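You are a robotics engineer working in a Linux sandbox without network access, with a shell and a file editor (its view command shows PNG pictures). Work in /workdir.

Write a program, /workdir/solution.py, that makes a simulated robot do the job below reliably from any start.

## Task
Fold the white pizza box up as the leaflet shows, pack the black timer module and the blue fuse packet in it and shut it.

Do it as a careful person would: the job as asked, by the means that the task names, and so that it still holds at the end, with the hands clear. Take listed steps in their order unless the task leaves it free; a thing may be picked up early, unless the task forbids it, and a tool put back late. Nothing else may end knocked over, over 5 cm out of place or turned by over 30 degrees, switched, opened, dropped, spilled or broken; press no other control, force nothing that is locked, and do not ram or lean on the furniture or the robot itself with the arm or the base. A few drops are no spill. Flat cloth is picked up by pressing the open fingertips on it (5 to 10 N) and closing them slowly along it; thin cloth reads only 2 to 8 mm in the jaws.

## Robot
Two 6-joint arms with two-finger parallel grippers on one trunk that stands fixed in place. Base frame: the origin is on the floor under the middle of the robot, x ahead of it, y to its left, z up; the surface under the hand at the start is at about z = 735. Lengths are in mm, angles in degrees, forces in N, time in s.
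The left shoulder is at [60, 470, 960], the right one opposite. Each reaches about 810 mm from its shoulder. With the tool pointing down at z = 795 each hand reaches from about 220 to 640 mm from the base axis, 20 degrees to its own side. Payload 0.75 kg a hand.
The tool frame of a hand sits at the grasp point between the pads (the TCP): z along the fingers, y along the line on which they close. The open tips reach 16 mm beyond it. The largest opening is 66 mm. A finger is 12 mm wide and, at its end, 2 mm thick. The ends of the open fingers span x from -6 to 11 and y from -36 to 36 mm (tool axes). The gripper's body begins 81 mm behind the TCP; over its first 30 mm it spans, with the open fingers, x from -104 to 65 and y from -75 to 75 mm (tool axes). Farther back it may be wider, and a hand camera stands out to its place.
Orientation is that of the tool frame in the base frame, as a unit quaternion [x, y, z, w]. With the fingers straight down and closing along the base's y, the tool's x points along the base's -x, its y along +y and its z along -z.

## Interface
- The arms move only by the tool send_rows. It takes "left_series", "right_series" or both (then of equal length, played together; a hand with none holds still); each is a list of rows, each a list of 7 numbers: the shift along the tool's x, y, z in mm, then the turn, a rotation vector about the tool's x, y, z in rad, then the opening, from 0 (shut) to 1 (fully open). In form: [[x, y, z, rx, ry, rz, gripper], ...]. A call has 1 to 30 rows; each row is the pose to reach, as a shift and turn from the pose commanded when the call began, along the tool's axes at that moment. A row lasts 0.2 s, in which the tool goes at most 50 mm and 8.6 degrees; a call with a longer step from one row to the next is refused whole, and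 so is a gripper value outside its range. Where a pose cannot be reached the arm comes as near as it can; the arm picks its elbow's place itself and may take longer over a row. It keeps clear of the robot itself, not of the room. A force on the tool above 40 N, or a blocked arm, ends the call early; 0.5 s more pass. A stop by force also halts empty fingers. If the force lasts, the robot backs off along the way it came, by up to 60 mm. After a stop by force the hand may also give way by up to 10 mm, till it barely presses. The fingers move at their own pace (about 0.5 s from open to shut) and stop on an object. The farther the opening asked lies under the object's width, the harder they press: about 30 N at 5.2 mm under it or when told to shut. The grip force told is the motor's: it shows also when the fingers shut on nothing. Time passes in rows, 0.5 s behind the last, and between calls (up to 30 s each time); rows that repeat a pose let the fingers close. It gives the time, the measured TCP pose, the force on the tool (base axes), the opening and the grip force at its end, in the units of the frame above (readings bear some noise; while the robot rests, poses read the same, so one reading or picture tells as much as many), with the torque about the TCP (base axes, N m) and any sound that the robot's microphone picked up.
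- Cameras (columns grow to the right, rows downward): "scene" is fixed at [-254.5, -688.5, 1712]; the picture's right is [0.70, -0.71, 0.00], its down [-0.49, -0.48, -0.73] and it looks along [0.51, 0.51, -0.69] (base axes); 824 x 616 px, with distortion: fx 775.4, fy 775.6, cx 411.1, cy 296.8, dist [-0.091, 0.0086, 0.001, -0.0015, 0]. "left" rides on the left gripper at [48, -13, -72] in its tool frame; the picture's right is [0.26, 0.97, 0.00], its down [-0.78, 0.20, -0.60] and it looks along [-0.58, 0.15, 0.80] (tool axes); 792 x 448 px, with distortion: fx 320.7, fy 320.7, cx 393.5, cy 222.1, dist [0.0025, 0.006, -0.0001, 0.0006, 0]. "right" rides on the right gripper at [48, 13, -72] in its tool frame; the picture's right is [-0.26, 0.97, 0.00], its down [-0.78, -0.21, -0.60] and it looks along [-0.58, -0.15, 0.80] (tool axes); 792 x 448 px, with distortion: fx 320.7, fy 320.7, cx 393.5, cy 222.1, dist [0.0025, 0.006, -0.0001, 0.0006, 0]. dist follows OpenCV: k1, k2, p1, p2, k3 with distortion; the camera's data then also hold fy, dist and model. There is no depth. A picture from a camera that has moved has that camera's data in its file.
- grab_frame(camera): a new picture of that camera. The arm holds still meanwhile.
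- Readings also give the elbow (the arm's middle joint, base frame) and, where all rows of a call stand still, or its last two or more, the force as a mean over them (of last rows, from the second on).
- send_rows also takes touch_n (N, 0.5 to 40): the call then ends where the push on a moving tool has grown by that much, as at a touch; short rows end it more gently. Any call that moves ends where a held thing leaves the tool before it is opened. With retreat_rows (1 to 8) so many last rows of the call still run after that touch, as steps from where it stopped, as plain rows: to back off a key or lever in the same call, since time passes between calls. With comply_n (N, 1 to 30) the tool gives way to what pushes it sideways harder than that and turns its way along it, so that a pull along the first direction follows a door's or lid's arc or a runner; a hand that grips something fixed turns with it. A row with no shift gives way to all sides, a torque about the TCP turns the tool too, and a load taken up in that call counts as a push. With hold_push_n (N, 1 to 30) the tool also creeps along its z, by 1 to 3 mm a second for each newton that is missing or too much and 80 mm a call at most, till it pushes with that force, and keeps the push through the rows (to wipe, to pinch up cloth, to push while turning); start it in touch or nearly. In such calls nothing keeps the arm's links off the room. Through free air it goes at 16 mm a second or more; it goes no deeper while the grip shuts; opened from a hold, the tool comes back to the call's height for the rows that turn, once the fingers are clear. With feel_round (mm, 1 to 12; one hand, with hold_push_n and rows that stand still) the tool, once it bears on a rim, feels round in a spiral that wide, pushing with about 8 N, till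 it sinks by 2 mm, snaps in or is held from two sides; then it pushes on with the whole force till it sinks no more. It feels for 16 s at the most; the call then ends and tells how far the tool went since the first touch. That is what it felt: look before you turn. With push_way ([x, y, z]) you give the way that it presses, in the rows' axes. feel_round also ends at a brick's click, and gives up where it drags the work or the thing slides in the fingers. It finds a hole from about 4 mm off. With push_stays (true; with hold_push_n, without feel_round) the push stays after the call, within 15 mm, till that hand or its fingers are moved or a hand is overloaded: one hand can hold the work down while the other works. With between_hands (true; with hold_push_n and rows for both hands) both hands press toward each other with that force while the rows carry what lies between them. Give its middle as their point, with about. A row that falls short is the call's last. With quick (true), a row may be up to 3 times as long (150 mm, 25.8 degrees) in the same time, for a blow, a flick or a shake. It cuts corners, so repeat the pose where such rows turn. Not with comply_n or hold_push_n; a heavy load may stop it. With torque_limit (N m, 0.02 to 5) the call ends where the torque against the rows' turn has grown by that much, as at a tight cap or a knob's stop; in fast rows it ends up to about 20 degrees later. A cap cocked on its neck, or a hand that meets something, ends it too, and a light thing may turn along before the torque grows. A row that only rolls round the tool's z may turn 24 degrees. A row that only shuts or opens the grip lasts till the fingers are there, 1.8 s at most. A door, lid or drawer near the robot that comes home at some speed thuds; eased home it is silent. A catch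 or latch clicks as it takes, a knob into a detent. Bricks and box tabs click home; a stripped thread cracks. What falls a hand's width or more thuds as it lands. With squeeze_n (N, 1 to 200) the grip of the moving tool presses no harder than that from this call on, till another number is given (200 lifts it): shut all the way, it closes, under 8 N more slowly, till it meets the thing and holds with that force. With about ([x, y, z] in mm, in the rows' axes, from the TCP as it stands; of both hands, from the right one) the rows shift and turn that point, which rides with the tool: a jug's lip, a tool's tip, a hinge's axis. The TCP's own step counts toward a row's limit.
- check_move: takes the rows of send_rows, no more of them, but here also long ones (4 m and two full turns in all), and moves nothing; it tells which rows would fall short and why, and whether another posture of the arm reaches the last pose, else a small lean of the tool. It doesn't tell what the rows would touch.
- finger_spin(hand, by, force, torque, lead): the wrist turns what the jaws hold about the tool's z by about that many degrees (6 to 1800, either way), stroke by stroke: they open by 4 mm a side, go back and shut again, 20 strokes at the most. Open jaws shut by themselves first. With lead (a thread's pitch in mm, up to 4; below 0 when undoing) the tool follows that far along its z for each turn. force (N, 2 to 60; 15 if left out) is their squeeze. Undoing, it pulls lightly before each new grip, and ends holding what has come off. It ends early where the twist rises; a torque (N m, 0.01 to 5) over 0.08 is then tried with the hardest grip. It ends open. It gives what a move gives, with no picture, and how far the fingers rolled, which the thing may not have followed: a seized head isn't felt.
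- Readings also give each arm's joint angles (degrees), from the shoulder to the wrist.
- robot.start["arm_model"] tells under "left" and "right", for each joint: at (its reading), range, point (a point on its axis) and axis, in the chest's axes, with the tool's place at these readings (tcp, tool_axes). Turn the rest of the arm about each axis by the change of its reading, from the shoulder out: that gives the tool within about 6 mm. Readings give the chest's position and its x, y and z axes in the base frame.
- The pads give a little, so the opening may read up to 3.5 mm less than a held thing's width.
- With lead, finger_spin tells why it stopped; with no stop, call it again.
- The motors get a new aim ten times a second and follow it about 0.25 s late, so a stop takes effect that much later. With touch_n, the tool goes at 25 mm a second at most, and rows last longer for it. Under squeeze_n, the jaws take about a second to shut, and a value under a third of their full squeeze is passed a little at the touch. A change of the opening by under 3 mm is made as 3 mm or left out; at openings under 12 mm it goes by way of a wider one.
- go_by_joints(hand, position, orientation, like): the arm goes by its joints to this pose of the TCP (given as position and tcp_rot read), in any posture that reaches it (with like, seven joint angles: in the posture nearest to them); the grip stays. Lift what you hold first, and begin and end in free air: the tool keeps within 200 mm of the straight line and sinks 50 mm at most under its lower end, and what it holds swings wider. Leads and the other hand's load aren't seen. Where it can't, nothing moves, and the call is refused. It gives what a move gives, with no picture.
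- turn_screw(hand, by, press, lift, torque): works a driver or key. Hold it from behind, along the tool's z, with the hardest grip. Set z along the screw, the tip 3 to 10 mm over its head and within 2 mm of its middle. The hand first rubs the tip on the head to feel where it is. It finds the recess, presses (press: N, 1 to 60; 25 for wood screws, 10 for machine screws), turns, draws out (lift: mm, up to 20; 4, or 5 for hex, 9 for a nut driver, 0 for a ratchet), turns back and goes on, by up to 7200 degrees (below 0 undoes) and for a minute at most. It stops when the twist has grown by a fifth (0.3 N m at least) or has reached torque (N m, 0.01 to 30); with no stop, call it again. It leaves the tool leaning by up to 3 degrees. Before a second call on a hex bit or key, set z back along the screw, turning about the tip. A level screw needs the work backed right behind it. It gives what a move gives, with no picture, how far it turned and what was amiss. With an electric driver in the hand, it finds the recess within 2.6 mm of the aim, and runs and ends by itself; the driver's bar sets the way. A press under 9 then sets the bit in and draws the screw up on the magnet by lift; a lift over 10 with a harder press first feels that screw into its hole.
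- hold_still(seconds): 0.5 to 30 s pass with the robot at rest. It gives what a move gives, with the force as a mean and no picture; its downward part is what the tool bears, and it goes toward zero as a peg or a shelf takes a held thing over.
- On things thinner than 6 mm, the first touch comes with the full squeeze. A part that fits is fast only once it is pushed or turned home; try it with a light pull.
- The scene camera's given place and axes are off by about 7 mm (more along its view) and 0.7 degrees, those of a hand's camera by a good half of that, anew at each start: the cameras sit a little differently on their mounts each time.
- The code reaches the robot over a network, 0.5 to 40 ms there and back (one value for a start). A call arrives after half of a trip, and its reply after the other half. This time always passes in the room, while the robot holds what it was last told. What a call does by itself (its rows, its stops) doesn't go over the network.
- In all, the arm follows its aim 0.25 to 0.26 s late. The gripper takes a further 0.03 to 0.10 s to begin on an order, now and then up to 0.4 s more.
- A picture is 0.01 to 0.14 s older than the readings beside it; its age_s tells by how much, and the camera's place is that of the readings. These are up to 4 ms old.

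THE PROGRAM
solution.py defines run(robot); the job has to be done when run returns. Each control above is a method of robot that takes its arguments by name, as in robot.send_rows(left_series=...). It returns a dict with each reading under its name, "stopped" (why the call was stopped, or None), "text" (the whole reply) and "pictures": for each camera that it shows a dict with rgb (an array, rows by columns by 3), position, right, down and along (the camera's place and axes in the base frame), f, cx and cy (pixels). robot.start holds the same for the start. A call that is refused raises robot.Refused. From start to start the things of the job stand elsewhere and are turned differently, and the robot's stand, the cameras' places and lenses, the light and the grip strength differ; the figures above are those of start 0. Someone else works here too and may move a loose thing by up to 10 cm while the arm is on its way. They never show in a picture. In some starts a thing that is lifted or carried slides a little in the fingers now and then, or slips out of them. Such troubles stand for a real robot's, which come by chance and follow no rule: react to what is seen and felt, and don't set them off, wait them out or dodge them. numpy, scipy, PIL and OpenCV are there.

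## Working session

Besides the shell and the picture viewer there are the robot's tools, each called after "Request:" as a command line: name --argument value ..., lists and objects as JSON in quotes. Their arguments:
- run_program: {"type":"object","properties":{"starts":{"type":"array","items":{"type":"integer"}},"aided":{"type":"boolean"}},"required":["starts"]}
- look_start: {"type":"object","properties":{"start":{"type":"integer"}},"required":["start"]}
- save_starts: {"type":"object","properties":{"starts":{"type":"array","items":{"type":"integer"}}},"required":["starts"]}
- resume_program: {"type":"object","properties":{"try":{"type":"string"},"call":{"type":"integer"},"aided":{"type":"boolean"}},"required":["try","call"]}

Start 0 reads:
time_s: 0.0
left_position: [348.2, 55.6, 992.3]
left_tcp_rot: [0.002, 1.0, 0.01, -0.007]
left_ft_force: [-0.8, -0.2, -0.2]
left_moment: [0.01, 0.01, 0.02]
left_grip_width: 66.0
left_grip_force: 0.1
left_joint angles: [55.2, 32.1, 0.0, 56.1, 0.0, 93.2, 54.9]
left_elbow: [180.0, 298.1, 1182.9]
right_position: [409.6, -362.6, 1022.0]
right_tcp_rot: [-0.001, 1.0, -0.003, -0.009]
right_ft_force: [0.3, 0.5, -1.0]
right_moment: [-0.01, -0.01, 0.01]
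right_grip_width: 66.0
right_grip_force: 0.0
right_joint angles: [17.1, 2.3, 0.0, 94.5, 0.0, 84.3, 17.0]
right_elbow: [129.0, -449.0, 1257.0]
chest position: [-0.1, 0.0, 959.9]
chest axes: [[1.0, 0.0, 0.0], [0.0, 1.0, 0.0], [0.0, 0.0, 1.0]]
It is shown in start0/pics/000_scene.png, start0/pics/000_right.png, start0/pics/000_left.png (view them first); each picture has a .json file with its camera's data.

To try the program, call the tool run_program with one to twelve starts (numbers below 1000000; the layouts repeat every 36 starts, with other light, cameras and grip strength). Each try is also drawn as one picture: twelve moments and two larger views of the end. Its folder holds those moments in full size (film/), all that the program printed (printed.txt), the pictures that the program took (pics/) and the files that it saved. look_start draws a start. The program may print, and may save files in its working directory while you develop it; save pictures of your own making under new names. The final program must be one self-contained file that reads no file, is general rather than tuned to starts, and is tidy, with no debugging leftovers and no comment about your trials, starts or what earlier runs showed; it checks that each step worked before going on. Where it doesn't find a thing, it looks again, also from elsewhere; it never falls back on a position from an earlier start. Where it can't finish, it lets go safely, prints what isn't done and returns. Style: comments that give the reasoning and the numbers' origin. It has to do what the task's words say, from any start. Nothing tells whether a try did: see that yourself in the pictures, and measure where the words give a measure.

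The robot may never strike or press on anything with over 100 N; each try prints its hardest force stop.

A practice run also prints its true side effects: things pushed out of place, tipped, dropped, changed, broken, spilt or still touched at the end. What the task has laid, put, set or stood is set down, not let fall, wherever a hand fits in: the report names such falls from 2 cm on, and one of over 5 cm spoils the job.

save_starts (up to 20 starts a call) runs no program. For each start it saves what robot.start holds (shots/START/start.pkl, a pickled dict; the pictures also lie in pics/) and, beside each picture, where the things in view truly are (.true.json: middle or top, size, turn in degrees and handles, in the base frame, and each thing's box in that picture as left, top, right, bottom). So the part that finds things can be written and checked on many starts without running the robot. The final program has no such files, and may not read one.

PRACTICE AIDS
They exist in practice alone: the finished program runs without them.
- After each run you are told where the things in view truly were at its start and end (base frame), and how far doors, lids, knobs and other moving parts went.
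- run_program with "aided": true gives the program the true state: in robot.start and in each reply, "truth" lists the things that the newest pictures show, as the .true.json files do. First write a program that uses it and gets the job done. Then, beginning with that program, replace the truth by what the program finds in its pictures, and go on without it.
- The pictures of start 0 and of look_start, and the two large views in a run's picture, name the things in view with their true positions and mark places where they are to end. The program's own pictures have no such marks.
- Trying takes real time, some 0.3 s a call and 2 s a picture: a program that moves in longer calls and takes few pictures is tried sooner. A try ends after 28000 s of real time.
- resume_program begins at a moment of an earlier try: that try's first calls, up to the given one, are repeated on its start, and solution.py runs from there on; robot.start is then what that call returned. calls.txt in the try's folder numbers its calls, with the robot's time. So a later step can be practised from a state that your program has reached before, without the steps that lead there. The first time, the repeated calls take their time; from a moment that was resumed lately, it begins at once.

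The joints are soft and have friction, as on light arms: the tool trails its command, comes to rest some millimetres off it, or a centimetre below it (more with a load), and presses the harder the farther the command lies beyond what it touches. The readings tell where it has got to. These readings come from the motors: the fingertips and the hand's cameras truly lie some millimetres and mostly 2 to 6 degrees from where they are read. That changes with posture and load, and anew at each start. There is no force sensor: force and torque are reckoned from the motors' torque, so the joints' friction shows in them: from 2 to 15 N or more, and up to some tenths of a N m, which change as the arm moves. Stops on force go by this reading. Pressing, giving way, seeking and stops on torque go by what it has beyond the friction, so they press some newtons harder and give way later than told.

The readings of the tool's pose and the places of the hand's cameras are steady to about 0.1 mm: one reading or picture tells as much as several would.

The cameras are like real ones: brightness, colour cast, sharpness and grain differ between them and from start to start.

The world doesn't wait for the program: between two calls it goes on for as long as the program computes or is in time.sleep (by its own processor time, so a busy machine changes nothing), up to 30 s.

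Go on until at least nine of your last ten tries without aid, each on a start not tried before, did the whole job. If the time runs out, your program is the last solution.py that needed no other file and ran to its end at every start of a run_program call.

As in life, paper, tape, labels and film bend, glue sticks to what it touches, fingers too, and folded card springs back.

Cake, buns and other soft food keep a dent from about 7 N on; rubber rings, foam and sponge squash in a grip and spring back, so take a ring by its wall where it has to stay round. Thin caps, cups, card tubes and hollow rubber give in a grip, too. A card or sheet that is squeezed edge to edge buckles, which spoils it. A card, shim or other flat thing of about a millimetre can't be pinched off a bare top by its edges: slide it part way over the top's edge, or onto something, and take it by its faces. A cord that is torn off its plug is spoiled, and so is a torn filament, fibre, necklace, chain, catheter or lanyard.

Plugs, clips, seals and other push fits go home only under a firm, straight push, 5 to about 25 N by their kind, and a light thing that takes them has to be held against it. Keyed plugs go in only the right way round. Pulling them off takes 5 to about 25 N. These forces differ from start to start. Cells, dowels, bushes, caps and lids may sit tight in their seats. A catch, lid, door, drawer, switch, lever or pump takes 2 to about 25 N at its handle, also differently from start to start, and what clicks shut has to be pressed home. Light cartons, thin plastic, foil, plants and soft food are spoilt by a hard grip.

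```bash
cd /workdir; ls -laR . | head -60; cat start0/pics/*.json; nproc; free -g; python3 -V; python3 -c "import numpy, scipy, cv2, PIL; print(numpy.__version__, scipy.__version__, cv2.__version__, PIL.__version__)"; pip list 2>/dev/null
```

```text
.:
total 16
drwxr-xr-x  4 agent agent 4096 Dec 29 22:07 .
drwxr-xr-x 22 root  root  4096 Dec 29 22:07 ..
drwxr-xr-x  2 agent agent 4096 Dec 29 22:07 pics
drwxr-xr-x  3 agent agent 4096 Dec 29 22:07 start0

./pics:
total 8
drwxr-xr-x 2 agent agent 4096 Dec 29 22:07 .
drwxr-xr-x 4 agent agent 4096 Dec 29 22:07 ..

./start0:
total 12
drwxr-xr-x 3 agent agent 4096 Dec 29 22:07 .
drwxr-xr-x 4 agent agent 4096 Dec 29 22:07 ..
drwxr-xr-x 2 agent agent 4096 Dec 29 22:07 pics

./start0/pics:
total 1592
drwxr-xr-x 2 agent agent   4096 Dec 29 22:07 .
drwxr-xr-x 3 agent agent   4096 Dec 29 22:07 ..
-rw-r--r-- 1 agent agent    271 Jan  1  1970 000_left.json
-rw-r--r-- 1 agent agent 523364 Jan  1  1970 000_left.png
-rw-r--r-- 1 agent agent    275 Jan  1  1970 000_right.json
-rw-r--r-- 1 agent agent 407369 Jan  1  1970 000_right.png
-rw-r--r-- 1 agent agent    272 Jan  1  1970 000_scene.json
-rw-r--r-- 1 agent agent 674821 Jan  1  1970 000_scene.png
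{"position": [301.2, 40.6, 1065.3], "right": [-0.2515, 0.9675, 0.0251], "down": [0.7853, 0.1888, 0.5896], "along": [0.5657, 0.168, -0.8073], "f": 320.7, "cx": 393.5, "cy": 222.1, "fy": 320.7, "dist": [0.0025, 0.006, -0.0001, 0.0006, 0], "model": "radial", "age_s": 0.025}{"position": [362.5, -350.0, 1096.2], "right": [0.2553, 0.9668, -0.0089], "down": [0.7867, -0.2024, 0.5833], "along": [0.562, -0.1559, -0.8122], "f": 320.7, "cx": 393.5, "cy": 222.1, "fy": 320.7, "dist": [0.0025, 0.006, -0.0001, 0.0006, 0], "model": "radial", "age_s": 0.028}{"position": [-254.5, -688.5, 1712.0], "right": [0.7042, -0.71, 0.0], "down": [-0.4889, -0.4848, -0.7252], "along": [0.5149, 0.5106, -0.6886], "f": 775.4, "cx": 411.1, "cy": 296.8, "fy": 775.6, "dist": [-0.091, 0.0086, 0.001, -0.0015, 0], "model": "radial", "age_s": 0.02}2
               total        used        free      shared  buff/cache   available
Mem:               3           0           3           0           0           3
Swap:              0           0           0
Python 3.13.15
2.3.5 1.16.1 4.12.0 12.3.0
```

View /workdir/start0/pics/000_scene.png

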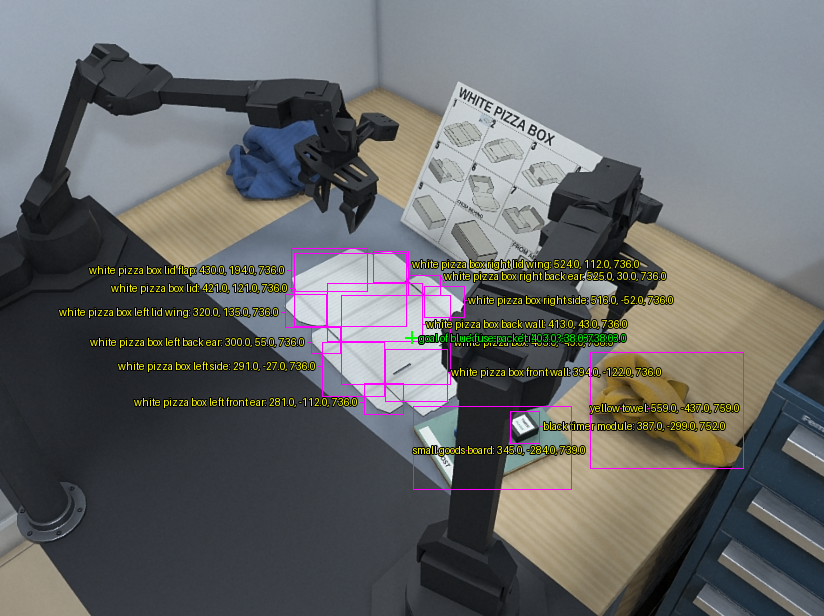

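View /workdir/start0/pics/000_right.png

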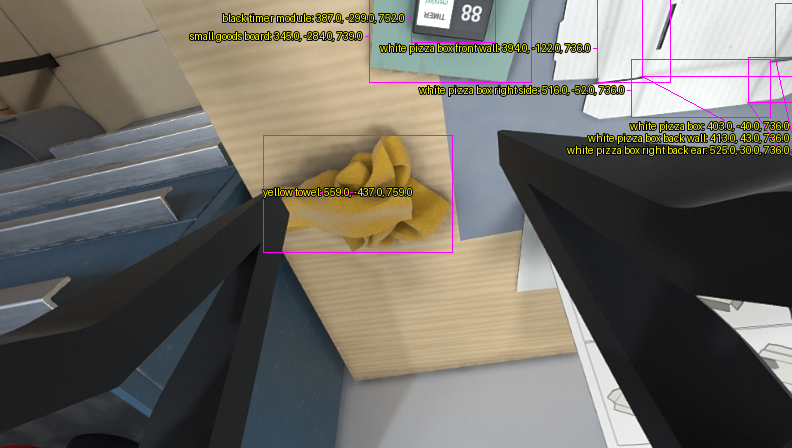

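View /workdir/start0/pics/000_left.png

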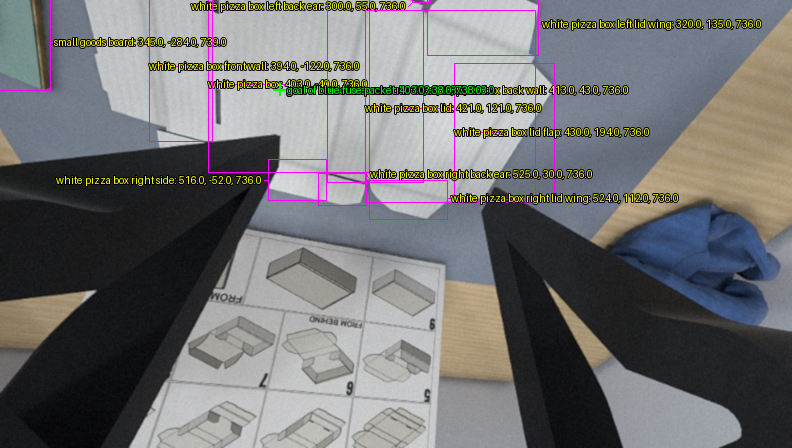

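Request:
save_starts --starts '[0,1,2,3,4,5,6,7,8,9,10,11,12,13,14,15,16,17,18,19]'

```text
shots/0: start.pkl, pics/000_scene.true.json, pics/000_right.true.json, pics/000_left.true.json
shots/1: start.pkl, pics/000_scene.true.json, pics/000_right.true.json, pics/000_left.true.json
shots/2: start.pkl, pics/000_scene.true.json, pics/000_right.true.json, pics/000_left.true.json
shots/3: start.pkl, pics/000_scene.true.json, pics/000_right.true.json, pics/000_left.true.json
shots/4: start.pkl, pics/000_scene.true.json, pics/000_right.true.json, pics/000_left.true.json
shots/5: start.pkl, pics/000_scene.true.json, pics/000_right.true.json, pics/000_left.true.json
shots/6: start.pkl, pics/000_scene.true.json, pics/000_right.true.json, pics/000_left.true.json
shots/7: start.pkl, pics/000_scene.true.json, pics/000_right.true.json, pics/000_left.true.json
shots/8: start.pkl, pics/000_scene.true.json, pics/000_right.true.json, pics/000_left.true.json
shots/9: start.pkl, pics/000_scene.true.json, pics/000_right.true.json, pics/000_left.true.json
shots/10: start.pkl, pics/000_scene.true.json, pics/000_right.true.json, pics/000_left.true.json
shots/11: start.pkl, pics/000_scene.true.json, pics/000_right.true.json, pics/000_left.true.json
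shots/12: start.pkl, pics/000_scene.true.json, pics/000_right.true.json, pics/000_left.true.json
shots/13: start.pkl, pics/000_scene.true.json, pics/000_right.true.json, pics/000_left.true.json
shots/14: start.pkl, pics/000_scene.true.json, pics/000_right.true.json, pics/000_left.true.json
shots/15: start.pkl, pics/000_scene.true.json, pics/000_right.true.json, pics/000_left.true.json
shots/16: start.pkl, pics/000_scene.true.json, pics/000_right.true.json, pics/000_left.true.json
shots/17: start.pkl, pics/000_scene.true.json, pics/000_right.true.json, pics/000_left.true.json
shots/18: start.pkl, pics/000_scene.true.json, pics/000_right.true.json, pics/000_left.true.json
shots/19: start.pkl, pics/000_scene.true.json, pics/000_right.true.json, pics/000_left.true.json
```

Request:
look_start --start 1

```text
time_s: 0.0
left_position: [347.1, 65.6, 1026.4]
left_tcp_rot: [0.002, 1.0, 0.009, -0.007]
left_ft_force: [0.0, 0.9, 0.0]
left_moment: [-0.02, 0.0, 0.02]
left_grip_width: 66.0
left_grip_force: 0.0
left_joint angles: [54.6, 30.3, 0.0, 52.5, 0.1, 98.5, 54.4]
left_elbow: [176.9, 305.0, 1188.8]
right_position: [363.7, -205.0, 986.3]
right_tcp_rot: [-0.002, 1.0, -0.007, -0.008]
right_ft_force: [0.2, 0.4, 0.1]
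right_moment: [-0.02, -0.01, 0.01]
right_grip_width: 66.0
right_grip_force: 0.1
right_joint angles: [41.1, 10.5, 0.0, 90.7, 0.0, 80.1, 40.9]
right_elbow: [145.1, -395.9, 1243.9]
chest position: [-0.0, -0.1, 960.1]
chest axes: [[1.0, 0.0, 0.0], [0.0, 1.0, 0.0], [0.0, 0.0, 1.0]]
pictures: runs/002_start1/pics/000_scene.png, runs/002_start1/pics/000_right.png, runs/002_start1/pics/000_left.png
```

```bash
cd /workdir; ls shots/0 shots/0/pics; python3 -c "
import json
for c in ['scene','left','right']:
    d=json.load(open(f'shots/0/pics/000_{c}.true.json'))
    print(c)
    if isinstance(d,list):
        for e in d: print(e)
    else: print(d)
"; python3 -c "
import pickle
d=pickle.load(open('shots/0/start.pkl','rb'))
for k,v in d.items():
    if k!='pictures': print(k,':',v)
for k,v in d['pictures'].items(): print(k,{a:(b if a!='rgb' else b.shape) for a,b in v.items()})
"
```

```text
shots/0:
pics
start.pkl

shots/0/pics:
000_left.json
000_left.png
000_left.true.json
000_right.json
000_right.png
000_right.true.json
000_scene.json
000_scene.png
000_scene.true.json
scene
{'time_s': 0.0, 'things': [{'name': 'white pizza box', 'centre': [403.0, -40.0, 736.0], 'size': [183.0, 123.0, 3.0], 'yaw': -6.0, 'tilt': 0, 'foot_top_z': [735.0, 738.0], 'box': [341, 295, 450, 384]}, {'name': 'black timer module', 'centre': [387.0, -299.0, 752.0], 'size': [66.0, 40.0, 17.0], 'yaw': -108.0, 'tilt': 0, 'foot_top_z': [744.0, 761.0], 'box': [510, 411, 539, 443]}, {'name': 'white pizza box inside', 'top': [403.0, -38.0, 738.0], 'size': [156.0, 86.0], 'yaw': -6.0}, {'name': 'white pizza box left back ear', 'centre': [300.0, 55.0, 736.0], 'handles': [[311.0, 72.0, 736.0]], 'moves': 'turns', 'axis': [0.99, -0.11, 0.0], 'pivot': [297.0, 31.0, 736.0], 'now': 0.0, 'shut_open': [90.0, 0.0], 'box': [311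, 327, 340, 353]}, {'name': 'white pizza box back wall', 'centre': [413.0, 43.0, 736.0], 'moves': 'turns', 'axis': [0.99, -0.11, 0.0], 'pivot': [410.0, 22.0, 736.0], 'now': -0.0, 'shut_open': [90.0, 0.0], 'box': [327, 283, 422, 341]}, {'name': 'white pizza box left lid wing', 'centre': [320.0, 135.0, 736.0], 'handles': [[309.0, 146.0, 736.0]], 'moves': 'turns', 'axis': [0.11, 0.99, 0.0], 'pivot': [335.0, 131.0, 736.0], 'now': 0.0, 'shut_open': [90.0, 0.0], 'box': [285, 294, 326, 327]}, {'name': 'white pizza box left side', 'centre': [291.0, -27.0, 736.0], 'moves': 'turns', 'axis': [0.11, 0.99, 0.0], 'pivot': [312.0, -29.0, 736.0], 'now': 0.0, 'shut_open': [90.0, 0.0], 'box': [322, 342, 384, 396]}, {'name': 'white pizza box lid', 'centre': [421.0, 121.0, 736.0], 'moves': 'turns', 'axis': [0.99, -0.11, 0.0], 'pivot': [415.0, 64.0, 736.0], 'now': -0.0, 'shut_open': [90.0, 0.0], 'box': [294, 253, 406, 326]}, {'name': 'small goods board', 'centre': [345.0, -284.0, 739.0], 'size': [140.0, 200.0, 9.0], 'yaw': -108.0, 'tilt': 0, 'foot_top_z': [735.0, 744.0], 'box': [413, 406, 571, 489]}, {'name': 'white pizza box lid flap', 'centre': [430.0, 194.0, 736.0], 'handles': [[431.0, 204.0, 736.0]], 'moves': 'turns', 'axis': [0.99, -0.11, 0.0], 'pivot': [428.0, 177.0, 736.0], 'now': 0.0, 'shut_open': [90.0, 0.0], 'box': [291, 248, 367, 291]}, {'name': 'white pizza box left front ear', 'centre': [281.0, -112.0, 736.0], 'handles': [[288.0, -133.0, 736.0]], 'moves': 'turns', 'axis': [-0.99, 0.11, 0.0], 'pivot': [284.0, -85.0, 736.0], 'now': -0.0, 'shut_open': [90.0, 0.0], 'box': [364, 383, 403, 414]}, {'name': 'white pizza box front wall', 'centre': [394.0, -122.0, 736.0], 'moves': 'turns', 'axis': [-0.99, 0.11, 0.0], 'pivot': [396.0, -101.0, 736.0], 'now': -0.0, 'shut_open': [90.0, 0.0],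 'box': [385, 349, 447, 401]}, {'name': 'white pizza box right back ear', 'centre': [525.0, 30.0, 736.0], 'handles': [[523.0, 48.0, 736.0]], 'moves': 'turns', 'axis': [0.99, -0.11, 0.0], 'pivot': [523.0, 6.0, 736.0], 'now': 0.0, 'shut_open': [90.0, 0.0], 'box': [408, 275, 440, 295]}, {'name': 'yellow towel', 'centre': [559.0, -437.0, 759.0], 'corners': [[599.0, -322.0, 742.0], [489.0, -370.0, 749.0], [542.0, -580.0, 753.0], [591.0, -587.0, 748.0]], 'top_z': 811.0, 'own_corners': [[577.0, -353.0, 738.0], [633.0, -443.0, 740.0], [591.0, -587.0, 748.0], [582.0, -372.0, 775.0]], 'lies_open': 0.24, 'box': [590, 352, 743, 468]}, {'name': 'white pizza box right lid wing', 'centre': [524.0, 112.0, 736.0], 'handles': [[536.0, 120.0, 736.0]], 'moves': 'turns', 'axis': [-0.11, -0.99, 0.0], 'pivot': [508.0, 111.0, 736.0], 'now': 0.0, 'shut_open': [90.0, 0.0], 'box': [373, 251, 408, 282]}, {'name': 'white pizza box right side', 'centre': [516.0, -52.0, 736.0], 'moves': 'turns', 'axis': [-0.11, -0.99, 0.0], 'pivot': [494.0, -50.0, 736.0], 'now': 0.0, 'shut_open': [90.0, 0.0], 'box': [424, 286, 464, 317]}]}
left
{'time_s': 0.0, 'things': [{'name': 'white pizza box', 'centre': [403.0, -40.0, 736.0], 'size': [183.0, 123.0, 3.0], 'yaw': -6.0, 'tilt': 0, 'foot_top_z': [735.0, 738.0], 'box': [208, -5, 369, 172]}, {'name': 'black timer module', 'centre': [387.0, -299.0, 752.0], 'size': [66.0, 40.0, 17.0], 'yaw': -108.0, 'tilt': 0, 'foot_top_z': [744.0, 761.0]}, {'name': 'white pizza box inside', 'top': [403.0, -38.0, 738.0], 'size': [156.0, 86.0], 'yaw': -6.0}, {'name': 'white pizza box left back ear', 'centre': [300.0, 55.0, 736.0], 'handles': [[311.0, 72.0, 736.0]], 'moves': 'turns', 'axis': [0.99, -0.11, 0.0], 'pivot': [297.0, 31.0, 736.0], 'now': 0.0, 'shut_open': [90.0, 0.0], 'box': [412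, -5, 430, 2]}, {'name': 'white pizza box back wall', 'centre': [413.0, 43.0, 736.0], 'moves': 'turns', 'axis': [0.99, -0.11, 0.0], 'pivot': [410.0, 22.0, 736.0], 'now': -0.0, 'shut_open': [90.0, 0.0], 'box': [327, -5, 423, 182]}, {'name': 'white pizza box left lid wing', 'centre': [320.0, 135.0, 736.0], 'handles': [[309.0, 146.0, 736.0]], 'moves': 'turns', 'axis': [0.11, 0.99, 0.0], 'pivot': [335.0, 131.0, 736.0], 'now': 0.0, 'shut_open': [90.0, 0.0], 'box': [427, -5, 538, 55]}, {'name': 'white pizza box left side', 'centre': [291.0, -27.0, 736.0], 'moves': 'turns', 'axis': [0.11, 0.99, 0.0], 'pivot': [312.0, -29.0, 736.0], 'now': 0.0, 'shut_open': [90.0, 0.0]}, {'name': 'white pizza box lid', 'centre': [421.0, 121.0, 736.0], 'moves': 'turns', 'axis': [0.99, -0.11, 0.0], 'pivot': [415.0, 64.0, 736.0], 'now': -0.0, 'shut_open': [90.0, 0.0], 'box': [365, 10, 535, 202]}, {'name': 'small goods board', 'centre': [345.0, -284.0, 739.0], 'size': [140.0, 200.0, 9.0], 'yaw': -108.0, 'tilt': 0, 'foot_top_z': [735.0, 744.0], 'box': [-18, -11, 50, 90]}, {'name': 'white pizza box lid flap', 'centre': [430.0, 194.0, 736.0], 'handles': [[431.0, 204.0, 736.0]], 'moves': 'turns', 'axis': [0.99, -0.11, 0.0], 'pivot': [428.0, 177.0, 736.0], 'now': 0.0, 'shut_open': [90.0, 0.0], 'box': [454, 63, 554, 199]}, {'name': 'white pizza box left front ear', 'centre': [281.0, -112.0, 736.0], 'handles': [[288.0, -133.0, 736.0]], 'moves': 'turns', 'axis': [-0.99, 0.11, 0.0], 'pivot': [284.0, -85.0, 736.0], 'now': -0.0, 'shut_open': [90.0, 0.0]}, {'name': 'white pizza box front wall', 'centre': [394.0, -122.0, 736.0], 'moves': 'turns', 'axis': [-0.99, 0.11, 0.0], 'pivot': [396.0, -101.0, 736.0], 'now': -0.0, 'shut_open': [90.0, 0.0], 'box': [149, -6, 212, 141]}, {'name': 'white pizza box right back ear',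 'centre': [525.0, 30.0, 736.0], 'handles': [[523.0, 48.0, 736.0]], 'moves': 'turns', 'axis': [0.99, -0.11, 0.0], 'pivot': [523.0, 6.0, 736.0], 'now': 0.0, 'shut_open': [90.0, 0.0], 'box': [318, 173, 366, 205]}, {'name': 'yellow towel', 'centre': [559.0, -437.0, 759.0], 'corners': [[599.0, -322.0, 742.0], [489.0, -370.0, 749.0], [542.0, -580.0, 753.0], [591.0, -587.0, 748.0]], 'top_z': 811.0, 'own_corners': [[577.0, -353.0, 738.0], [633.0, -443.0, 740.0], [591.0, -587.0, 748.0], [582.0, -372.0, 775.0]], 'lies_open': 0.24}, {'name': 'white pizza box right lid wing', 'centre': [524.0, 112.0, 736.0], 'handles': [[536.0, 120.0, 736.0]], 'moves': 'turns', 'axis': [-0.11, -0.99, 0.0], 'pivot': [508.0, 111.0, 736.0], 'now': 0.0, 'shut_open': [90.0, 0.0], 'box': [369, 180, 447, 219]}, {'name': 'white pizza box right side', 'centre': [516.0, -52.0, 736.0], 'moves': 'turns', 'axis': [-0.11, -0.99, 0.0], 'pivot': [494.0, -50.0, 736.0], 'now': 0.0, 'shut_open': [90.0, 0.0], 'box': [268, 159, 326, 200]}]}
right
{'time_s': 0.0, 'things': [{'name': 'white pizza box', 'centre': [403.0, -40.0, 736.0], 'size': [183.0, 123.0, 3.0], 'yaw': -6.0, 'tilt': 0, 'foot_top_z': [735.0, 738.0], 'box': [642, -11, 807, 76]}, {'name': 'black timer module', 'centre': [387.0, -299.0, 752.0], 'size': [66.0, 40.0, 17.0], 'yaw': -108.0, 'tilt': 0, 'foot_top_z': [744.0, 761.0], 'box': [411, -5, 495, 42]}, {'name': 'white pizza box inside', 'top': [403.0, -38.0, 738.0], 'size': [156.0, 86.0], 'yaw': -6.0}, {'name': 'white pizza box left back ear', 'centre': [300.0, 55.0, 736.0], 'handles': [[311.0, 72.0, 736.0]], 'moves': 'turns', 'axis': [0.99, -0.11, 0.0], 'pivot': [297.0, 31.0, 736.0], 'now': 0.0, 'shut_open': [90.0, 0.0]}, {'name': 'white pizza box back wall', 'centre': [413.0, 43.0, 736.0], 'moves': 'turns',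 'axis': [0.99, -0.11, 0.0], 'pivot': [410.0, 22.0, 736.0], 'now': -0.0, 'shut_open': [90.0, 0.0], 'box': [775, 3, 807, 59]}, {'name': 'white pizza box left lid wing', 'centre': [320.0, 135.0, 736.0], 'handles': [[309.0, 146.0, 736.0]], 'moves': 'turns', 'axis': [0.11, 0.99, 0.0], 'pivot': [335.0, 131.0, 736.0], 'now': 0.0, 'shut_open': [90.0, 0.0]}, {'name': 'white pizza box left side', 'centre': [291.0, -27.0, 736.0], 'moves': 'turns', 'axis': [0.11, 0.99, 0.0], 'pivot': [312.0, -29.0, 736.0], 'now': 0.0, 'shut_open': [90.0, 0.0]}, {'name': 'white pizza box lid', 'centre': [421.0, 121.0, 736.0], 'moves': 'turns', 'axis': [0.99, -0.11, 0.0], 'pivot': [415.0, 64.0, 736.0], 'now': -0.0, 'shut_open': [90.0, 0.0]}, {'name': 'small goods board', 'centre': [345.0, -284.0, 739.0], 'size': [140.0, 200.0, 9.0], 'yaw': -108.0, 'tilt': 0, 'foot_top_z': [735.0, 744.0], 'box': [369, -5, 531, 82]}, {'name': 'white pizza box lid flap', 'centre': [430.0, 194.0, 736.0], 'handles': [[431.0, 204.0, 736.0]], 'moves': 'turns', 'axis': [0.99, -0.11, 0.0], 'pivot': [428.0, 177.0, 736.0], 'now': 0.0, 'shut_open': [90.0, 0.0]}, {'name': 'white pizza box left front ear', 'centre': [281.0, -112.0, 736.0], 'handles': [[288.0, -133.0, 736.0]], 'moves': 'turns', 'axis': [-0.99, 0.11, 0.0], 'pivot': [284.0, -85.0, 736.0], 'now': -0.0, 'shut_open': [90.0, 0.0]}, {'name': 'white pizza box front wall', 'centre': [394.0, -122.0, 736.0], 'moves': 'turns', 'axis': [-0.99, 0.11, 0.0], 'pivot': [396.0, -101.0, 736.0], 'now': -0.0, 'shut_open': [90.0, 0.0], 'box': [597, -7, 670, 82]}, {'name': 'white pizza box right back ear', 'centre': [525.0, 30.0, 736.0], 'handles': [[523.0, 48.0, 736.0]], 'moves': 'turns', 'axis': [0.99, -0.11, 0.0], 'pivot': [523.0, 6.0, 736.0], 'now': 0.0, 'shut_open': [90.0, 0.0], 'box':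 [748, 57, 805, 102]}, {'name': 'yellow towel', 'centre': [559.0, -437.0, 759.0], 'corners': [[599.0, -322.0, 742.0], [489.0, -370.0, 749.0], [542.0, -580.0, 753.0], [591.0, -587.0, 748.0]], 'top_z': 811.0, 'own_corners': [[577.0, -353.0, 738.0], [633.0, -443.0, 740.0], [591.0, -587.0, 748.0], [582.0, -372.0, 775.0]], 'lies_open': 0.24, 'box': [263, 135, 452, 252]}, {'name': 'white pizza box right lid wing', 'centre': [524.0, 112.0, 736.0], 'handles': [[536.0, 120.0, 736.0]], 'moves': 'turns', 'axis': [-0.11, -0.99, 0.0], 'pivot': [508.0, 111.0, 736.0], 'now': 0.0, 'shut_open': [90.0, 0.0]}, {'name': 'white pizza box right side', 'centre': [516.0, -52.0, 736.0], 'moves': 'turns', 'axis': [-0.11, -0.99, 0.0], 'pivot': [494.0, -50.0, 736.0], 'now': 0.0, 'shut_open': [90.0, 0.0], 'box': [631, 59, 770, 117]}]}
stopped : None
text : time_s: 0.0
left_position: [348.2, 55.6, 992.3]
left_tcp_rot: [0.002, 1.0, 0.01, -0.007]
left_ft_force: [-0.8, -0.2, -0.2]
left_moment: [0.01, 0.01, 0.02]
left_grip_width: 66.0
left_grip_force: 0.1
left_joint angles: [55.2, 32.1, 0.0, 56.1, 0.0, 93.2, 54.9]
left_elbow: [180.0, 298.1, 1182.9]
right_position: [409.6, -362.6, 1022.0]
right_tcp_rot: [-0.001, 1.0, -0.003, -0.009]
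right_ft_force: [0.3, 0.5, -1.0]
right_moment: [-0.01, -0.01, 0.01]
right_grip_width: 66.0
right_grip_force: 0.0
right_joint angles: [17.1, 2.3, 0.0, 94.5, 0.0, 84.3, 17.0]
right_elbow: [129.0, -449.0, 1257.0]
chest position: [-0.1, 0.0, 959.9]
chest axes: [[1.0, 0.0, 0.0], [0.0, 1.0, 0.0], [0.0, 0.0, 1.0]]
time_s : 0.0
left_position : [348.2, 55.6, 992.3]
left_tcp_rot : [0.002, 1.0, 0.01, -0.007]
left_ft_force : [-0.8, -0.2, -0.2]
left_moment : [0.01, 0.01, 0.02]
left_grip_width : 66.0
left_grip_force : 0.1
left_joint angles : [55.2, 32.1, 0.0, 56.1, 0.0, 93.2, 54.9]
left_elbow : [180.0, 298.1, 1182.9]
right_position : [409.6, -362.6, 1022.0]
right_tcp_rot : [-0.001, 1.0, -0.003, -0.009]
right_ft_force : [0.3, 0.5, -1.0]
right_moment : [-0.01, -0.01, 0.01]
right_grip_width : 66.0
right_grip_force : 0.0
right_joint angles : [17.1, 2.3, 0.0, 94.5, 0.0, 84.3, 17.0]
right_elbow : [129.0, -449.0, 1257.0]
chest position : [-0.1, 0.0, 959.9]
chest axes : [[1.0, 0.0, 0.0], [0.0, 1.0, 0.0], [0.0, 0.0, 1.0]]
arm_model : {'left': {'at': [55.19, 32.06, 0.01, 56.12, 0.03, 93.24, 54.92], 'range': [[-175.0, 175.0], [-104.0, 70.0], [0.0, 0.0], [2.0, 178.0], [-175.0, 175.0], [-105.0, 126.0], [-175.0, 175.0]], 'point': [[60.0, 470.0, -48.1], [60.0, 470.0, 0.0], [60.0, 470.0, 0.0], [179.7, 297.8, 222.7], [293.8, 133.7, 229.0], [350.9, 51.6, 232.2], [349.4, 53.7, 127.5]], 'axis': [[0.0, 0.0, -1.0], [0.821, 0.5709, 0.0], [0.0, 0.0, 0.0], [0.821, 0.5709, 0.0], [-0.5706, 0.8206, -0.0319], [0.821, 0.5709, -0.0006], [0.0146, -0.0199, 0.9997]], 'slides': [False, False, False, False, False, False, False], 'tcp': [348.1, 55.6, 32.5], 'tool_axes': [[-0.9999, 0.0037, 0.0138], [0.004, 0.9998, 0.0198], [-0.0138, 0.0199, -0.9997]]}, 'right': {'at': [17.09, 2.33, 0.0, 94.49, -0.01, 84.3, 16.97], 'range':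 [[-175.0, 175.0], [-104.0, 70.0], [0.0, 0.0], [2.0, 178.0], [-175.0, 175.0], [-105.0, 126.0], [-175.0, 175.0]], 'point': [[60.0, -470.0, -48.0], [60.0, -470.0, 0.0], [60.0, -470.0, 0.0], [128.5, -448.9, 297.3], [318.3, -390.6, 273.6], [413.3, -361.4, 261.7], [411.3, -362.0, 157.0]], 'axis': [[0.0, 0.0, 1.0], [-0.2939, 0.9558, 0.0], [0.0, 0.0, 0.0], [-0.2939, 0.9558, 0.0], [0.9491, 0.2918, -0.1187], [-0.2939, 0.9558, -0.0002], [-0.0185, -0.0059, -0.9998]], 'slides': [False, False, False, False, False, False, False], 'tcp': [409.6, -362.6, 62.0], 'tool_axes': [[-0.9998, -0.0013, 0.0177], [-0.0014, 1.0, -0.0059], [-0.0177, -0.0059, -0.9998]]}}
scene {'position': array([-254.5, -688.5, 1712. ]), 'right': array([ 0.7042, -0.71  ,  0.    ]), 'down': array([-0.4889, -0.4848, -0.7252]), 'along': array([ 0.5149,  0.5106, -0.6886]), 'f': 775.4, 'cx': 411.1, 'cy': 296.8, 'fy': 775.6, 'dist': array([-0.091 ,  0.0086,  0.001 , -0.0015,  0.    ]), 'model': 'radial', 'age_s': 0.02, 'rgb': (616, 824, 3)}
right {'position': array([ 362.5, -350. , 1096.2]), 'right': array([ 0.2553,  0.9668, -0.0089]), 'down': array([ 0.7867, -0.2024,  0.5833]), 'along': array([ 0.562 , -0.1559, -0.8122]), 'f': 320.7, 'cx': 393.5, 'cy': 222.1, 'fy': 320.7, 'dist': array([ 0.0025,  0.006 , -0.0001,  0.0006,  0.    ]), 'model': 'radial', 'age_s': 0.028, 'rgb': (448, 792, 3)}
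left {'position': array([ 301.2,   40.6, 1065.3]), 'right': array([-0.2515,  0.9675,  0.0251]), 'down': array([0.7853, 0.1888, 0.5896]), 'along': array([ 0.5657,  0.168 , -0.8073]), 'f': 320.7, 'cx': 393.5, 'cy': 222.1, 'fy': 320.7, 'dist': array([ 0.0025,  0.006 , -0.0001,  0.0006,  0.    ]), 'model': 'radial', 'age_s': 0.025, 'rgb': (448, 792, 3)}
```

View /workdir/runs/002_start1/pics/000_scene.png

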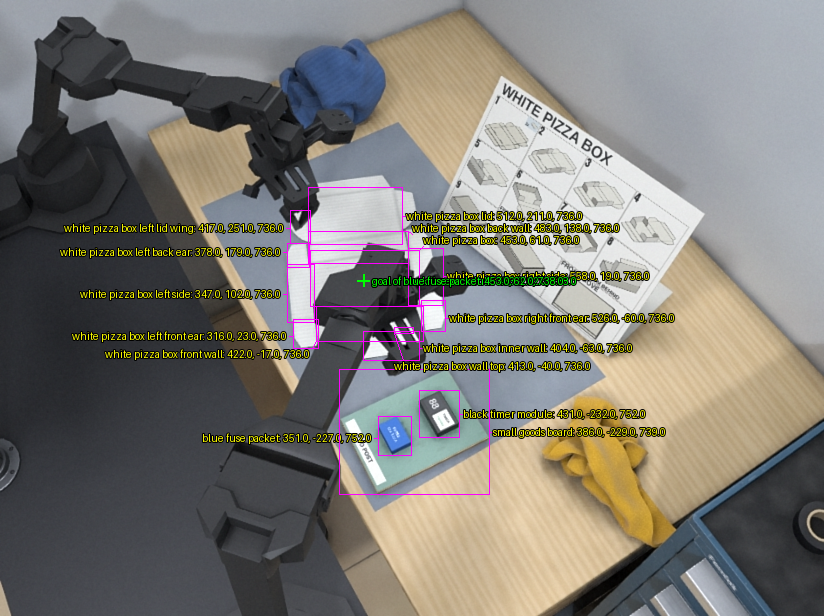

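Request:
save_starts --starts '[20,21,22,23,24,25,26,27,28,29,30,31,32,33,34,35]'

```text
shots/20: start.pkl, pics/000_scene.true.json, pics/000_right.true.json, pics/000_left.true.json
shots/21: start.pkl, pics/000_scene.true.json, pics/000_right.true.json, pics/000_left.true.json
shots/22: start.pkl, pics/000_scene.true.json, pics/000_right.true.json, pics/000_left.true.json
shots/23: start.pkl, pics/000_scene.true.json, pics/000_right.true.json, pics/000_left.true.json
shots/24: start.pkl, pics/000_scene.true.json, pics/000_right.true.json, pics/000_left.true.json
shots/25: start.pkl, pics/000_scene.true.json, pics/000_right.true.json, pics/000_left.true.json
shots/26: start.pkl, pics/000_scene.true.json, pics/000_right.true.json, pics/000_left.true.json
shots/27: start.pkl, pics/000_scene.true.json, pics/000_right.true.json, pics/000_left.true.json
shots/28: start.pkl, pics/000_scene.true.json, pics/000_right.true.json, pics/000_left.true.json
shots/29: start.pkl, pics/000_scene.true.json, pics/000_right.true.json, pics/000_left.true.json
shots/30: start.pkl, pics/000_scene.true.json, pics/000_right.true.json, pics/000_left.true.json
shots/31: start.pkl, pics/000_scene.true.json, pics/000_right.true.json, pics/000_left.true.json
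shots/32: start.pkl, pics/000_scene.true.json, pics/000_right.true.json, pics/000_left.true.json
shots/33: start.pkl, pics/000_scene.true.json, pics/000_right.true.json, pics/000_left.true.json
shots/34: start.pkl, pics/000_scene.true.json, pics/000_right.true.json, pics/000_left.true.json
shots/35: start.pkl, pics/000_scene.true.json, pics/000_right.true.json, pics/000_left.true.json
```

```bash
cd /workdir; python3 -c "
import json,pickle
for s in range(36):
    T={}
    for c in ['scene','left','right']:
        try: d=json.load(open(f'shots/{s}/pics/000_{c}.true.json'))
        except: continue
        for e in d['things']: T[e['name']]=e
    st=pickle.load(open(f'shots/{s}/start.pkl','rb'))
    def f(n):
        e=T.get(n)
        return '-' if e is None else f\"{e['centre']} {e.get('size')} {e.get('yaw')}\"
    print(s,'box',f('white pizza box'),'| T',f('black timer module'),'| F',f('blue fuse packet'),'| B',f('small goods board'), [n for n in T if not n.startswith('white pizza') and n not in('black timer module','blue fuse packet','small goods board')])
"
python3 -c "
import json
d=json.load(open('/workdir/shots/1/pics/000_scene.true.json'))
for e in d['things']: print(e)
"
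```

```text
0 box [403.0, -40.0, 736.0] [183.0, 123.0, 3.0] -6.0 | T [387.0, -299.0, 752.0] [66.0, 40.0, 17.0] -108.0 | F - | B [345.0, -284.0, 739.0] [140.0, 200.0, 9.0] -108.0 ['yellow towel']
1 box [453.0, 61.0, 736.0] [183.0, 123.0, 3.0] -22.0 | T [431.0, -232.0, 752.0] [66.0, 40.0, 17.0] -93.0 | F [351.0, -227.0, 752.0] [50.0, 34.0, 16.0] -93.0 | B [386.0, -229.0, 739.0] [140.0, 200.0, 9.0] -93.0 []
2 box [464.0, 36.0, 736.0] [183.0, 123.0, 3.0] 9.0 | T [484.0, -236.0, 752.0] [66.0, 40.0, 17.0] -95.0 | F [404.0, -229.0, 752.0] [50.0, 34.0, 16.0] -95.0 | B [439.0, -232.0, 739.0] [140.0, 200.0, 9.0] -95.0 []
3 box [380.0, 7.0, 736.0] [183.0, 123.0, 3.0] -6.0 | T [451.0, -313.0, 752.0] [66.0, 40.0, 17.0] -174.0 | F [443.0, -233.0, 752.0] [50.0, 34.0, 16.0] -174.0 | B [447.0, -268.0, 739.0] [140.0, 200.0, 9.0] -174.0 ['yellow towel']
4 box [447.0, 57.0, 736.0] [183.0, 123.0, 3.0] 179.0 | T [353.0, -288.0, 752.0] [66.0, 40.0, 17.0] 92.0 | F [433.0, -285.0, 752.0] [50.0, 34.0, 16.0] 92.0 | B [398.0, -286.0, 739.0] [140.0, 200.0, 9.0] 92.0 ['yellow towel']
5 box [389.0, 1.0, 736.0] [183.0, 123.0, 3.0] -2.0 | T [470.0, -244.0, 752.0] [66.0, 40.0, 17.0] -94.0 | F [390.0, -239.0, 752.0] [50.0, 34.0, 16.0] -94.0 | B [425.0, -241.0, 739.0] [140.0, 200.0, 9.0] -94.0 ['yellow towel']
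6 box [422.0, 74.0, 736.0] [183.0, 123.0, 3.0] -35.0 | T [417.0, -329.0, 752.0] [66.0, 40.0, 17.0] 161.0 | F [442.0, -254.0, 752.0] [50.0, 34.0, 16.0] 161.0 | B [431.0, -287.0, 739.0] [140.0, 200.0, 9.0] 161.0 []
7 box [406.0, 50.0, 736.0] [183.0, 123.0, 3.0] 15.0 | T [494.0, -220.0, 752.0] [66.0, 40.0, 17.0] -84.0 | F [414.0, -229.0, 752.0] [50.0, 34.0, 16.0] -84.0 | B [449.0, -225.0, 739.0] [140.0, 200.0, 9.0] -84.0 []
8 box [438.0, 47.0, 736.0] [183.0, 123.0, 3.0] -2.0 | T [412.0, -228.0, 752.0] [66.0, 40.0, 17.0] 80.0 | F [490.0, -242.0, 752.0] [50.0, 34.0, 16.0] 80.0 | B [456.0, -236.0, 739.0] [140.0, 200.0, 9.0] 80.0 ['yellow towel']
9 box [462.0, 38.0, 736.0] [183.0, 123.0, 3.0] -18.0 | T [396.0, -249.0, 752.0] [66.0, 40.0, 17.0] -18.0 | F [371.0, -325.0, 752.0] [50.0, 34.0, 16.0] -18.0 | B [382.0, -292.0, 739.0] [140.0, 200.0, 9.0] -18.0 ['yellow towel']
10 box [377.0, 115.0, 736.0] [183.0, 123.0, 3.0] -13.0 | T [384.0, -226.0, 752.0] [66.0, 40.0, 17.0] -32.0 | F [342.0, -294.0, 752.0] [50.0, 34.0, 16.0] -32.0 | B [360.0, -264.0, 739.0] [140.0, 200.0, 9.0] -32.0 []
11 box [392.0, 81.0, 736.0] [183.0, 123.0, 3.0] -24.0 | T [382.0, -258.0, 752.0] [66.0, 40.0, 17.0] 34.0 | F [427.0, -324.0, 752.0] [50.0, 34.0, 16.0] 34.0 | B [407.0, -295.0, 739.0] [140.0, 200.0, 9.0] 34.0 []
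12 box [469.0, 44.0, 736.0] [183.0, 123.0, 3.0] -21.0 | T [424.0, -291.0, 752.0] [66.0, 40.0, 17.0] 136.0 | F [480.0, -234.0, 752.0] [50.0, 34.0, 16.0] 136.0 | B [456.0, -259.0, 739.0] [140.0, 200.0, 9.0] 136.0 ['yellow towel']
13 box [461.0, 6.0, 736.0] [183.0, 123.0, 3.0] 14.0 | T [300.0, -239.0, 752.0] [66.0, 40.0, 17.0] 64.0 | F [372.0, -274.0, 752.0] [50.0, 34.0, 16.0] 64.0 | B [340.0, -259.0, 739.0] [140.0, 200.0, 9.0] 64.0 ['yellow towel']
14 box [445.0, 81.0, 736.0] [183.0, 123.0, 3.0] 12.0 | T [373.0, -335.0, 752.0] [66.0, 40.0, 17.0] 169.0 | F [387.0, -257.0, 752.0] [50.0, 34.0, 16.0] 169.0 | B [381.0, -291.0, 739.0] [140.0, 200.0, 9.0] 169.0 []
15 box [442.0, 26.0, 736.0] [183.0, 123.0, 3.0] -2.0 | T [535.0, -235.0, 752.0] [66.0, 40.0, 17.0] -88.0 | F [455.0, -238.0, 752.0] [50.0, 34.0, 16.0] -88.0 | B [490.0, -236.0, 739.0] [140.0, 200.0, 9.0] -88.0 ['yellow towel']
16 box [471.0, 52.0, 736.0] [183.0, 123.0, 3.0] -25.0 | T [366.0, -232.0, 752.0] [66.0, 40.0, 17.0] 95.0 | F [446.0, -226.0, 752.0] [50.0, 34.0, 16.0] 95.0 | B [411.0, -229.0, 739.0] [140.0, 200.0, 9.0] 95.0 []
17 box [475.0, 30.0, 736.0] [183.0, 123.0, 3.0] -2.0 | T [545.0, -227.0, 752.0] [66.0, 40.0, 17.0] -19.0 | F [519.0, -303.0, 752.0] [50.0, 34.0, 16.0] -19.0 | B [531.0, -270.0, 739.0] [140.0, 200.0, 9.0] -19.0 []
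18 box [337.0, 38.0, 736.0] [183.0, 123.0, 3.0] -23.0 | T [378.0, -262.0, 752.0] [66.0, 40.0, 17.0] -33.0 | F [334.0, -329.0, 752.0] [50.0, 34.0, 16.0] -33.0 | B [353.0, -299.0, 739.0] [140.0, 200.0, 9.0] -33.0 ['yellow towel']
19 box [473.0, 16.0, 736.0] [183.0, 123.0, 3.0] -1.0 | T [518.0, -222.0, 752.0] [66.0, 40.0, 17.0] -96.0 | F [439.0, -213.0, 752.0] [50.0, 34.0, 16.0] -96.0 | B [473.0, -217.0, 739.0] [140.0, 200.0, 9.0] -96.0 []
20 box [474.0, -34.0, 736.0] [183.0, 123.0, 3.0] 16.0 | T [369.0, -241.0, 752.0] [66.0, 40.0, 17.0] 18.0 | F [394.0, -317.0, 752.0] [50.0, 34.0, 16.0] 18.0 | B [383.0, -284.0, 739.0] [140.0, 200.0, 9.0] 18.0 []
21 box [441.0, 102.0, 736.0] [183.0, 123.0, 3.0] 33.0 | T [383.0, -293.0, 752.0] [66.0, 40.0, 17.0] 153.0 | F [420.0, -222.0, 752.0] [50.0, 34.0, 16.0] 153.0 | B - []
22 box [461.0, 88.0, 736.0] [183.0, 123.0, 3.0] -13.0 | T [484.0, -227.0, 752.0] [66.0, 40.0, 17.0] -48.0 | F [425.0, -281.0, 752.0] [50.0, 34.0, 16.0] -48.0 | B [451.0, -257.0, 739.0] [140.0, 200.0, 9.0] -48.0 []
23 box [312.0, 29.0, 736.0] [183.0, 123.0, 3.0] -6.0 | T [283.0, -278.0, 752.0] [66.0, 40.0, 17.0] 109.0 | F [359.0, -251.0, 752.0] [50.0, 34.0, 16.0] 109.0 | B [326.0, -263.0, 739.0] [140.0, 200.0, 9.0] 109.0 ['yellow towel']
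24 box [410.0, 40.0, 736.0] [183.0, 123.0, 3.0] -12.0 | T [401.0, -249.0, 752.0] [66.0, 40.0, 17.0] -50.0 | F [340.0, -301.0, 752.0] [50.0, 34.0, 16.0] -50.0 | B [367.0, -278.0, 739.0] [140.0, 200.0, 9.0] -50.0 []
25 box [427.0, 66.0, 736.0] [183.0, 123.0, 3.0] 5.0 | T [414.0, -325.0, 752.0] [66.0, 40.0, 17.0] 161.0 | F [440.0, -249.0, 752.0] [50.0, 34.0, 16.0] 161.0 | B [429.0, -282.0, 739.0] [140.0, 200.0, 9.0] 161.0 ['yellow towel']
26 box [444.0, 46.0, 736.0] [183.0, 123.0, 3.0] 22.0 | T [426.0, -235.0, 752.0] [66.0, 40.0, 17.0] -100.0 | F [347.0, -221.0, 752.0] [50.0, 34.0, 16.0] -100.0 | B [381.0, -227.0, 739.0] [140.0, 200.0, 9.0] -100.0 []
27 box [411.0, 18.0, 736.0] [183.0, 123.0, 3.0] 1.0 | T [358.0, -266.0, 752.0] [66.0, 40.0, 17.0] -113.0 | F [285.0, -234.0, 752.0] [50.0, 34.0, 16.0] -113.0 | B - []
28 box [387.0, 120.0, 736.0] [183.0, 123.0, 3.0] 168.0 | T [369.0, -216.0, 752.0] [66.0, 40.0, 17.0] 6.0 | F [378.0, -296.0, 752.0] [50.0, 34.0, 16.0] 6.0 | B - []
29 box [463.0, 22.0, 736.0] [183.0, 123.0, 3.0] -4.0 | T [440.0, -312.0, 752.0] [66.0, 40.0, 17.0] 148.0 | F [483.0, -244.0, 752.0] [50.0, 34.0, 16.0] 148.0 | B [464.0, -274.0, 739.0] [140.0, 200.0, 9.0] 148.0 []
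30 box [446.0, -4.0, 736.0] [183.0, 123.0, 3.0] 38.0 | T [353.0, -299.0, 752.0] [66.0, 40.0, 17.0] 153.0 | F [390.0, -228.0, 752.0] [50.0, 34.0, 16.0] 153.0 | B [374.0, -259.0, 739.0] [140.0, 200.0, 9.0] 153.0 []
31 box [384.0, 119.0, 736.0] [183.0, 123.0, 3.0] -26.0 | T [339.0, -286.0, 752.0] [66.0, 40.0, 17.0] -175.0 | F [333.0, -206.0, 752.0] [50.0, 34.0, 16.0] -175.0 | B [335.0, -241.0, 739.0] [140.0, 200.0, 9.0] -175.0 []
32 box [398.0, 32.0, 736.0] [183.0, 123.0, 3.0] 19.0 | T [391.0, -266.0, 752.0] [66.0, 40.0, 17.0] 103.0 | F [469.0, -247.0, 752.0] [50.0, 34.0, 16.0] 103.0 | B - []
33 box [401.0, 39.0, 736.0] [183.0, 123.0, 3.0] -3.0 | T [427.0, -329.0, 752.0] [66.0, 40.0, 17.0] -172.0 | F [416.0, -250.0, 752.0] [50.0, 34.0, 16.0] -172.0 | B [421.0, -284.0, 739.0] [140.0, 200.0, 9.0] -172.0 []
34 box [447.0, 37.0, 736.0] [183.0, 123.0, 3.0] -2.0 | T [436.0, -314.0, 752.0] [66.0, 40.0, 17.0] -176.0 | F [431.0, -235.0, 752.0] [50.0, 34.0, 16.0] -176.0 | B - []
35 box [453.0, 4.0, 736.0] [183.0, 123.0, 3.0] 4.0 | T [319.0, -232.0, 752.0] [66.0, 40.0, 17.0] 78.0 | F [397.0, -248.0, 752.0] [50.0, 34.0, 16.0] 78.0 | B [363.0, -241.0, 739.0] [140.0, 200.0, 9.0] 78.0 []
{'name': 'white pizza box', 'centre': [453.0, 61.0, 736.0], 'size': [183.0, 123.0, 3.0], 'yaw': -22.0, 'tilt': 0, 'foot_top_z': [735.0, 738.0], 'box': [310, 250, 419, 306]}
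{'name': 'black timer module', 'centre': [431.0, -232.0, 752.0], 'size': [66.0, 40.0, 17.0], 'yaw': -93.0, 'tilt': 0, 'foot_top_z': [744.0, 761.0], 'box': [419, 390, 459, 437]}
{'name': 'white pizza box inside', 'top': [453.0, 62.0, 738.0], 'size': [156.0, 86.0], 'yaw': -22.0}
{'name': 'blue fuse packet', 'centre': [351.0, -227.0, 752.0], 'size': [50.0, 34.0, 16.0], 'yaw': -93.0, 'tilt': 0, 'foot_top_z': [744.0, 760.0], 'box': [378, 416, 411, 455]}
{'name': 'small goods board', 'centre': [386.0, -229.0, 739.0], 'size': [140.0, 200.0, 9.0], 'yaw': -93.0, 'tilt': 0, 'foot_top_z': [735.0, 744.0], 'box': [339, 369, 489, 494]}
{'name': 'white pizza box inner wall', 'centre': [404.0, -63.0, 736.0], 'handles': [[399.0, -75.0, 736.0]], 'moves': 'turns', 'axis': [-0.93, 0.37, 0.0], 'pivot': [412.0, -43.0, 736.0], 'now': 0.0, 'shut_open': [90.0, 0.0], 'box': [363, 331, 419, 360]}
{'name': 'white pizza box left side', 'centre': [347.0, 102.0, 736.0], 'moves': 'turns', 'axis': [0.37, 0.93, 0.0], 'pivot': [368.0, 94.0, 736.0], 'now': 0.0, 'shut_open': [90.0, 0.0], 'box': [287, 264, 314, 322]}
{'name': 'white pizza box left front ear', 'centre': [316.0, 23.0, 736.0], 'handles': [[317.0, 0.0, 736.0]], 'moves': 'turns', 'axis': [-0.93, 0.37, 0.0], 'pivot': [325.0, 48.0, 736.0], 'now': -0.0, 'shut_open': [90.0, 0.0], 'box': [293, 319, 318, 348]}
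{'name': 'white pizza box wall top', 'centre': [413.0, -40.0, 736.0], 'moves': 'turns', 'axis': [-0.93, 0.37, 0.0], 'pivot': [414.0, -36.0, 736.0], 'now': -0.0, 'shut_open': [90.0, 0.0], 'box': [394, 327, 413, 333]}
{'name': 'white pizza box front wall', 'centre': [422.0, -17.0, 736.0], 'moves': 'turns', 'axis': [-0.93, 0.37, 0.0], 'pivot': [430.0, 4.0, 736.0], 'now': -0.0, 'shut_open': [90.0, 0.0], 'box': [316, 306, 423, 341]}
{'name': 'white pizza box left back ear', 'centre': [378.0, 179.0, 736.0], 'handles': [[393.0, 193.0, 736.0]], 'moves': 'turns', 'axis': [0.93, -0.37, 0.0], 'pivot': [368.0, 157.0, 736.0], 'now': 0.0, 'shut_open': [90.0, 0.0], 'box': [287, 243, 309, 267]}
{'name': 'white pizza box back wall', 'centre': [483.0, 138.0, 736.0], 'moves': 'turns', 'axis': [0.93, -0.37, 0.0], 'pivot': [475.0, 118.0, 736.0], 'now': -0.0, 'shut_open': [90.0, 0.0], 'box': [308, 231, 408, 263]}
{'name': 'white pizza box right front ear', 'centre': [526.0, -60.0, 736.0], 'handles': [[515.0, -78.0, 736.0]], 'moves': 'turns', 'axis': [-0.93, 0.37, 0.0], 'pivot': [537.0, -35.0, 736.0], 'now': -0.0, 'shut_open': [90.0, 0.0], 'box': [421, 300, 445, 331]}
{'name': 'white pizza box left lid wing', 'centre': [417.0, 251.0, 736.0], 'handles': [[410.0, 264.0, 736.0]], 'moves': 'turns', 'axis': [0.37, 0.93, 0.0], 'pivot': [431.0, 243.0, 736.0], 'now': 0.0, 'shut_open': [90.0, 0.0], 'box': [290, 210, 310, 243]}
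{'name': 'white pizza box right side', 'centre': [558.0, 19.0, 736.0], 'moves': 'turns', 'axis': [-0.37, -0.93, 0.0], 'pivot': [538.0, 27.0, 736.0], 'now': 0.0, 'shut_open': [90.0, 0.0], 'box': [408, 248, 443, 305]}
{'name': 'white pizza box lid', 'centre': [512.0, 211.0, 736.0], 'moves': 'turns', 'axis': [0.93, -0.37, 0.0], 'pivot': [491.0, 158.0, 736.0], 'now': -0.0, 'shut_open': [90.0, 0.0], 'box': [308, 187, 402, 244]}
```

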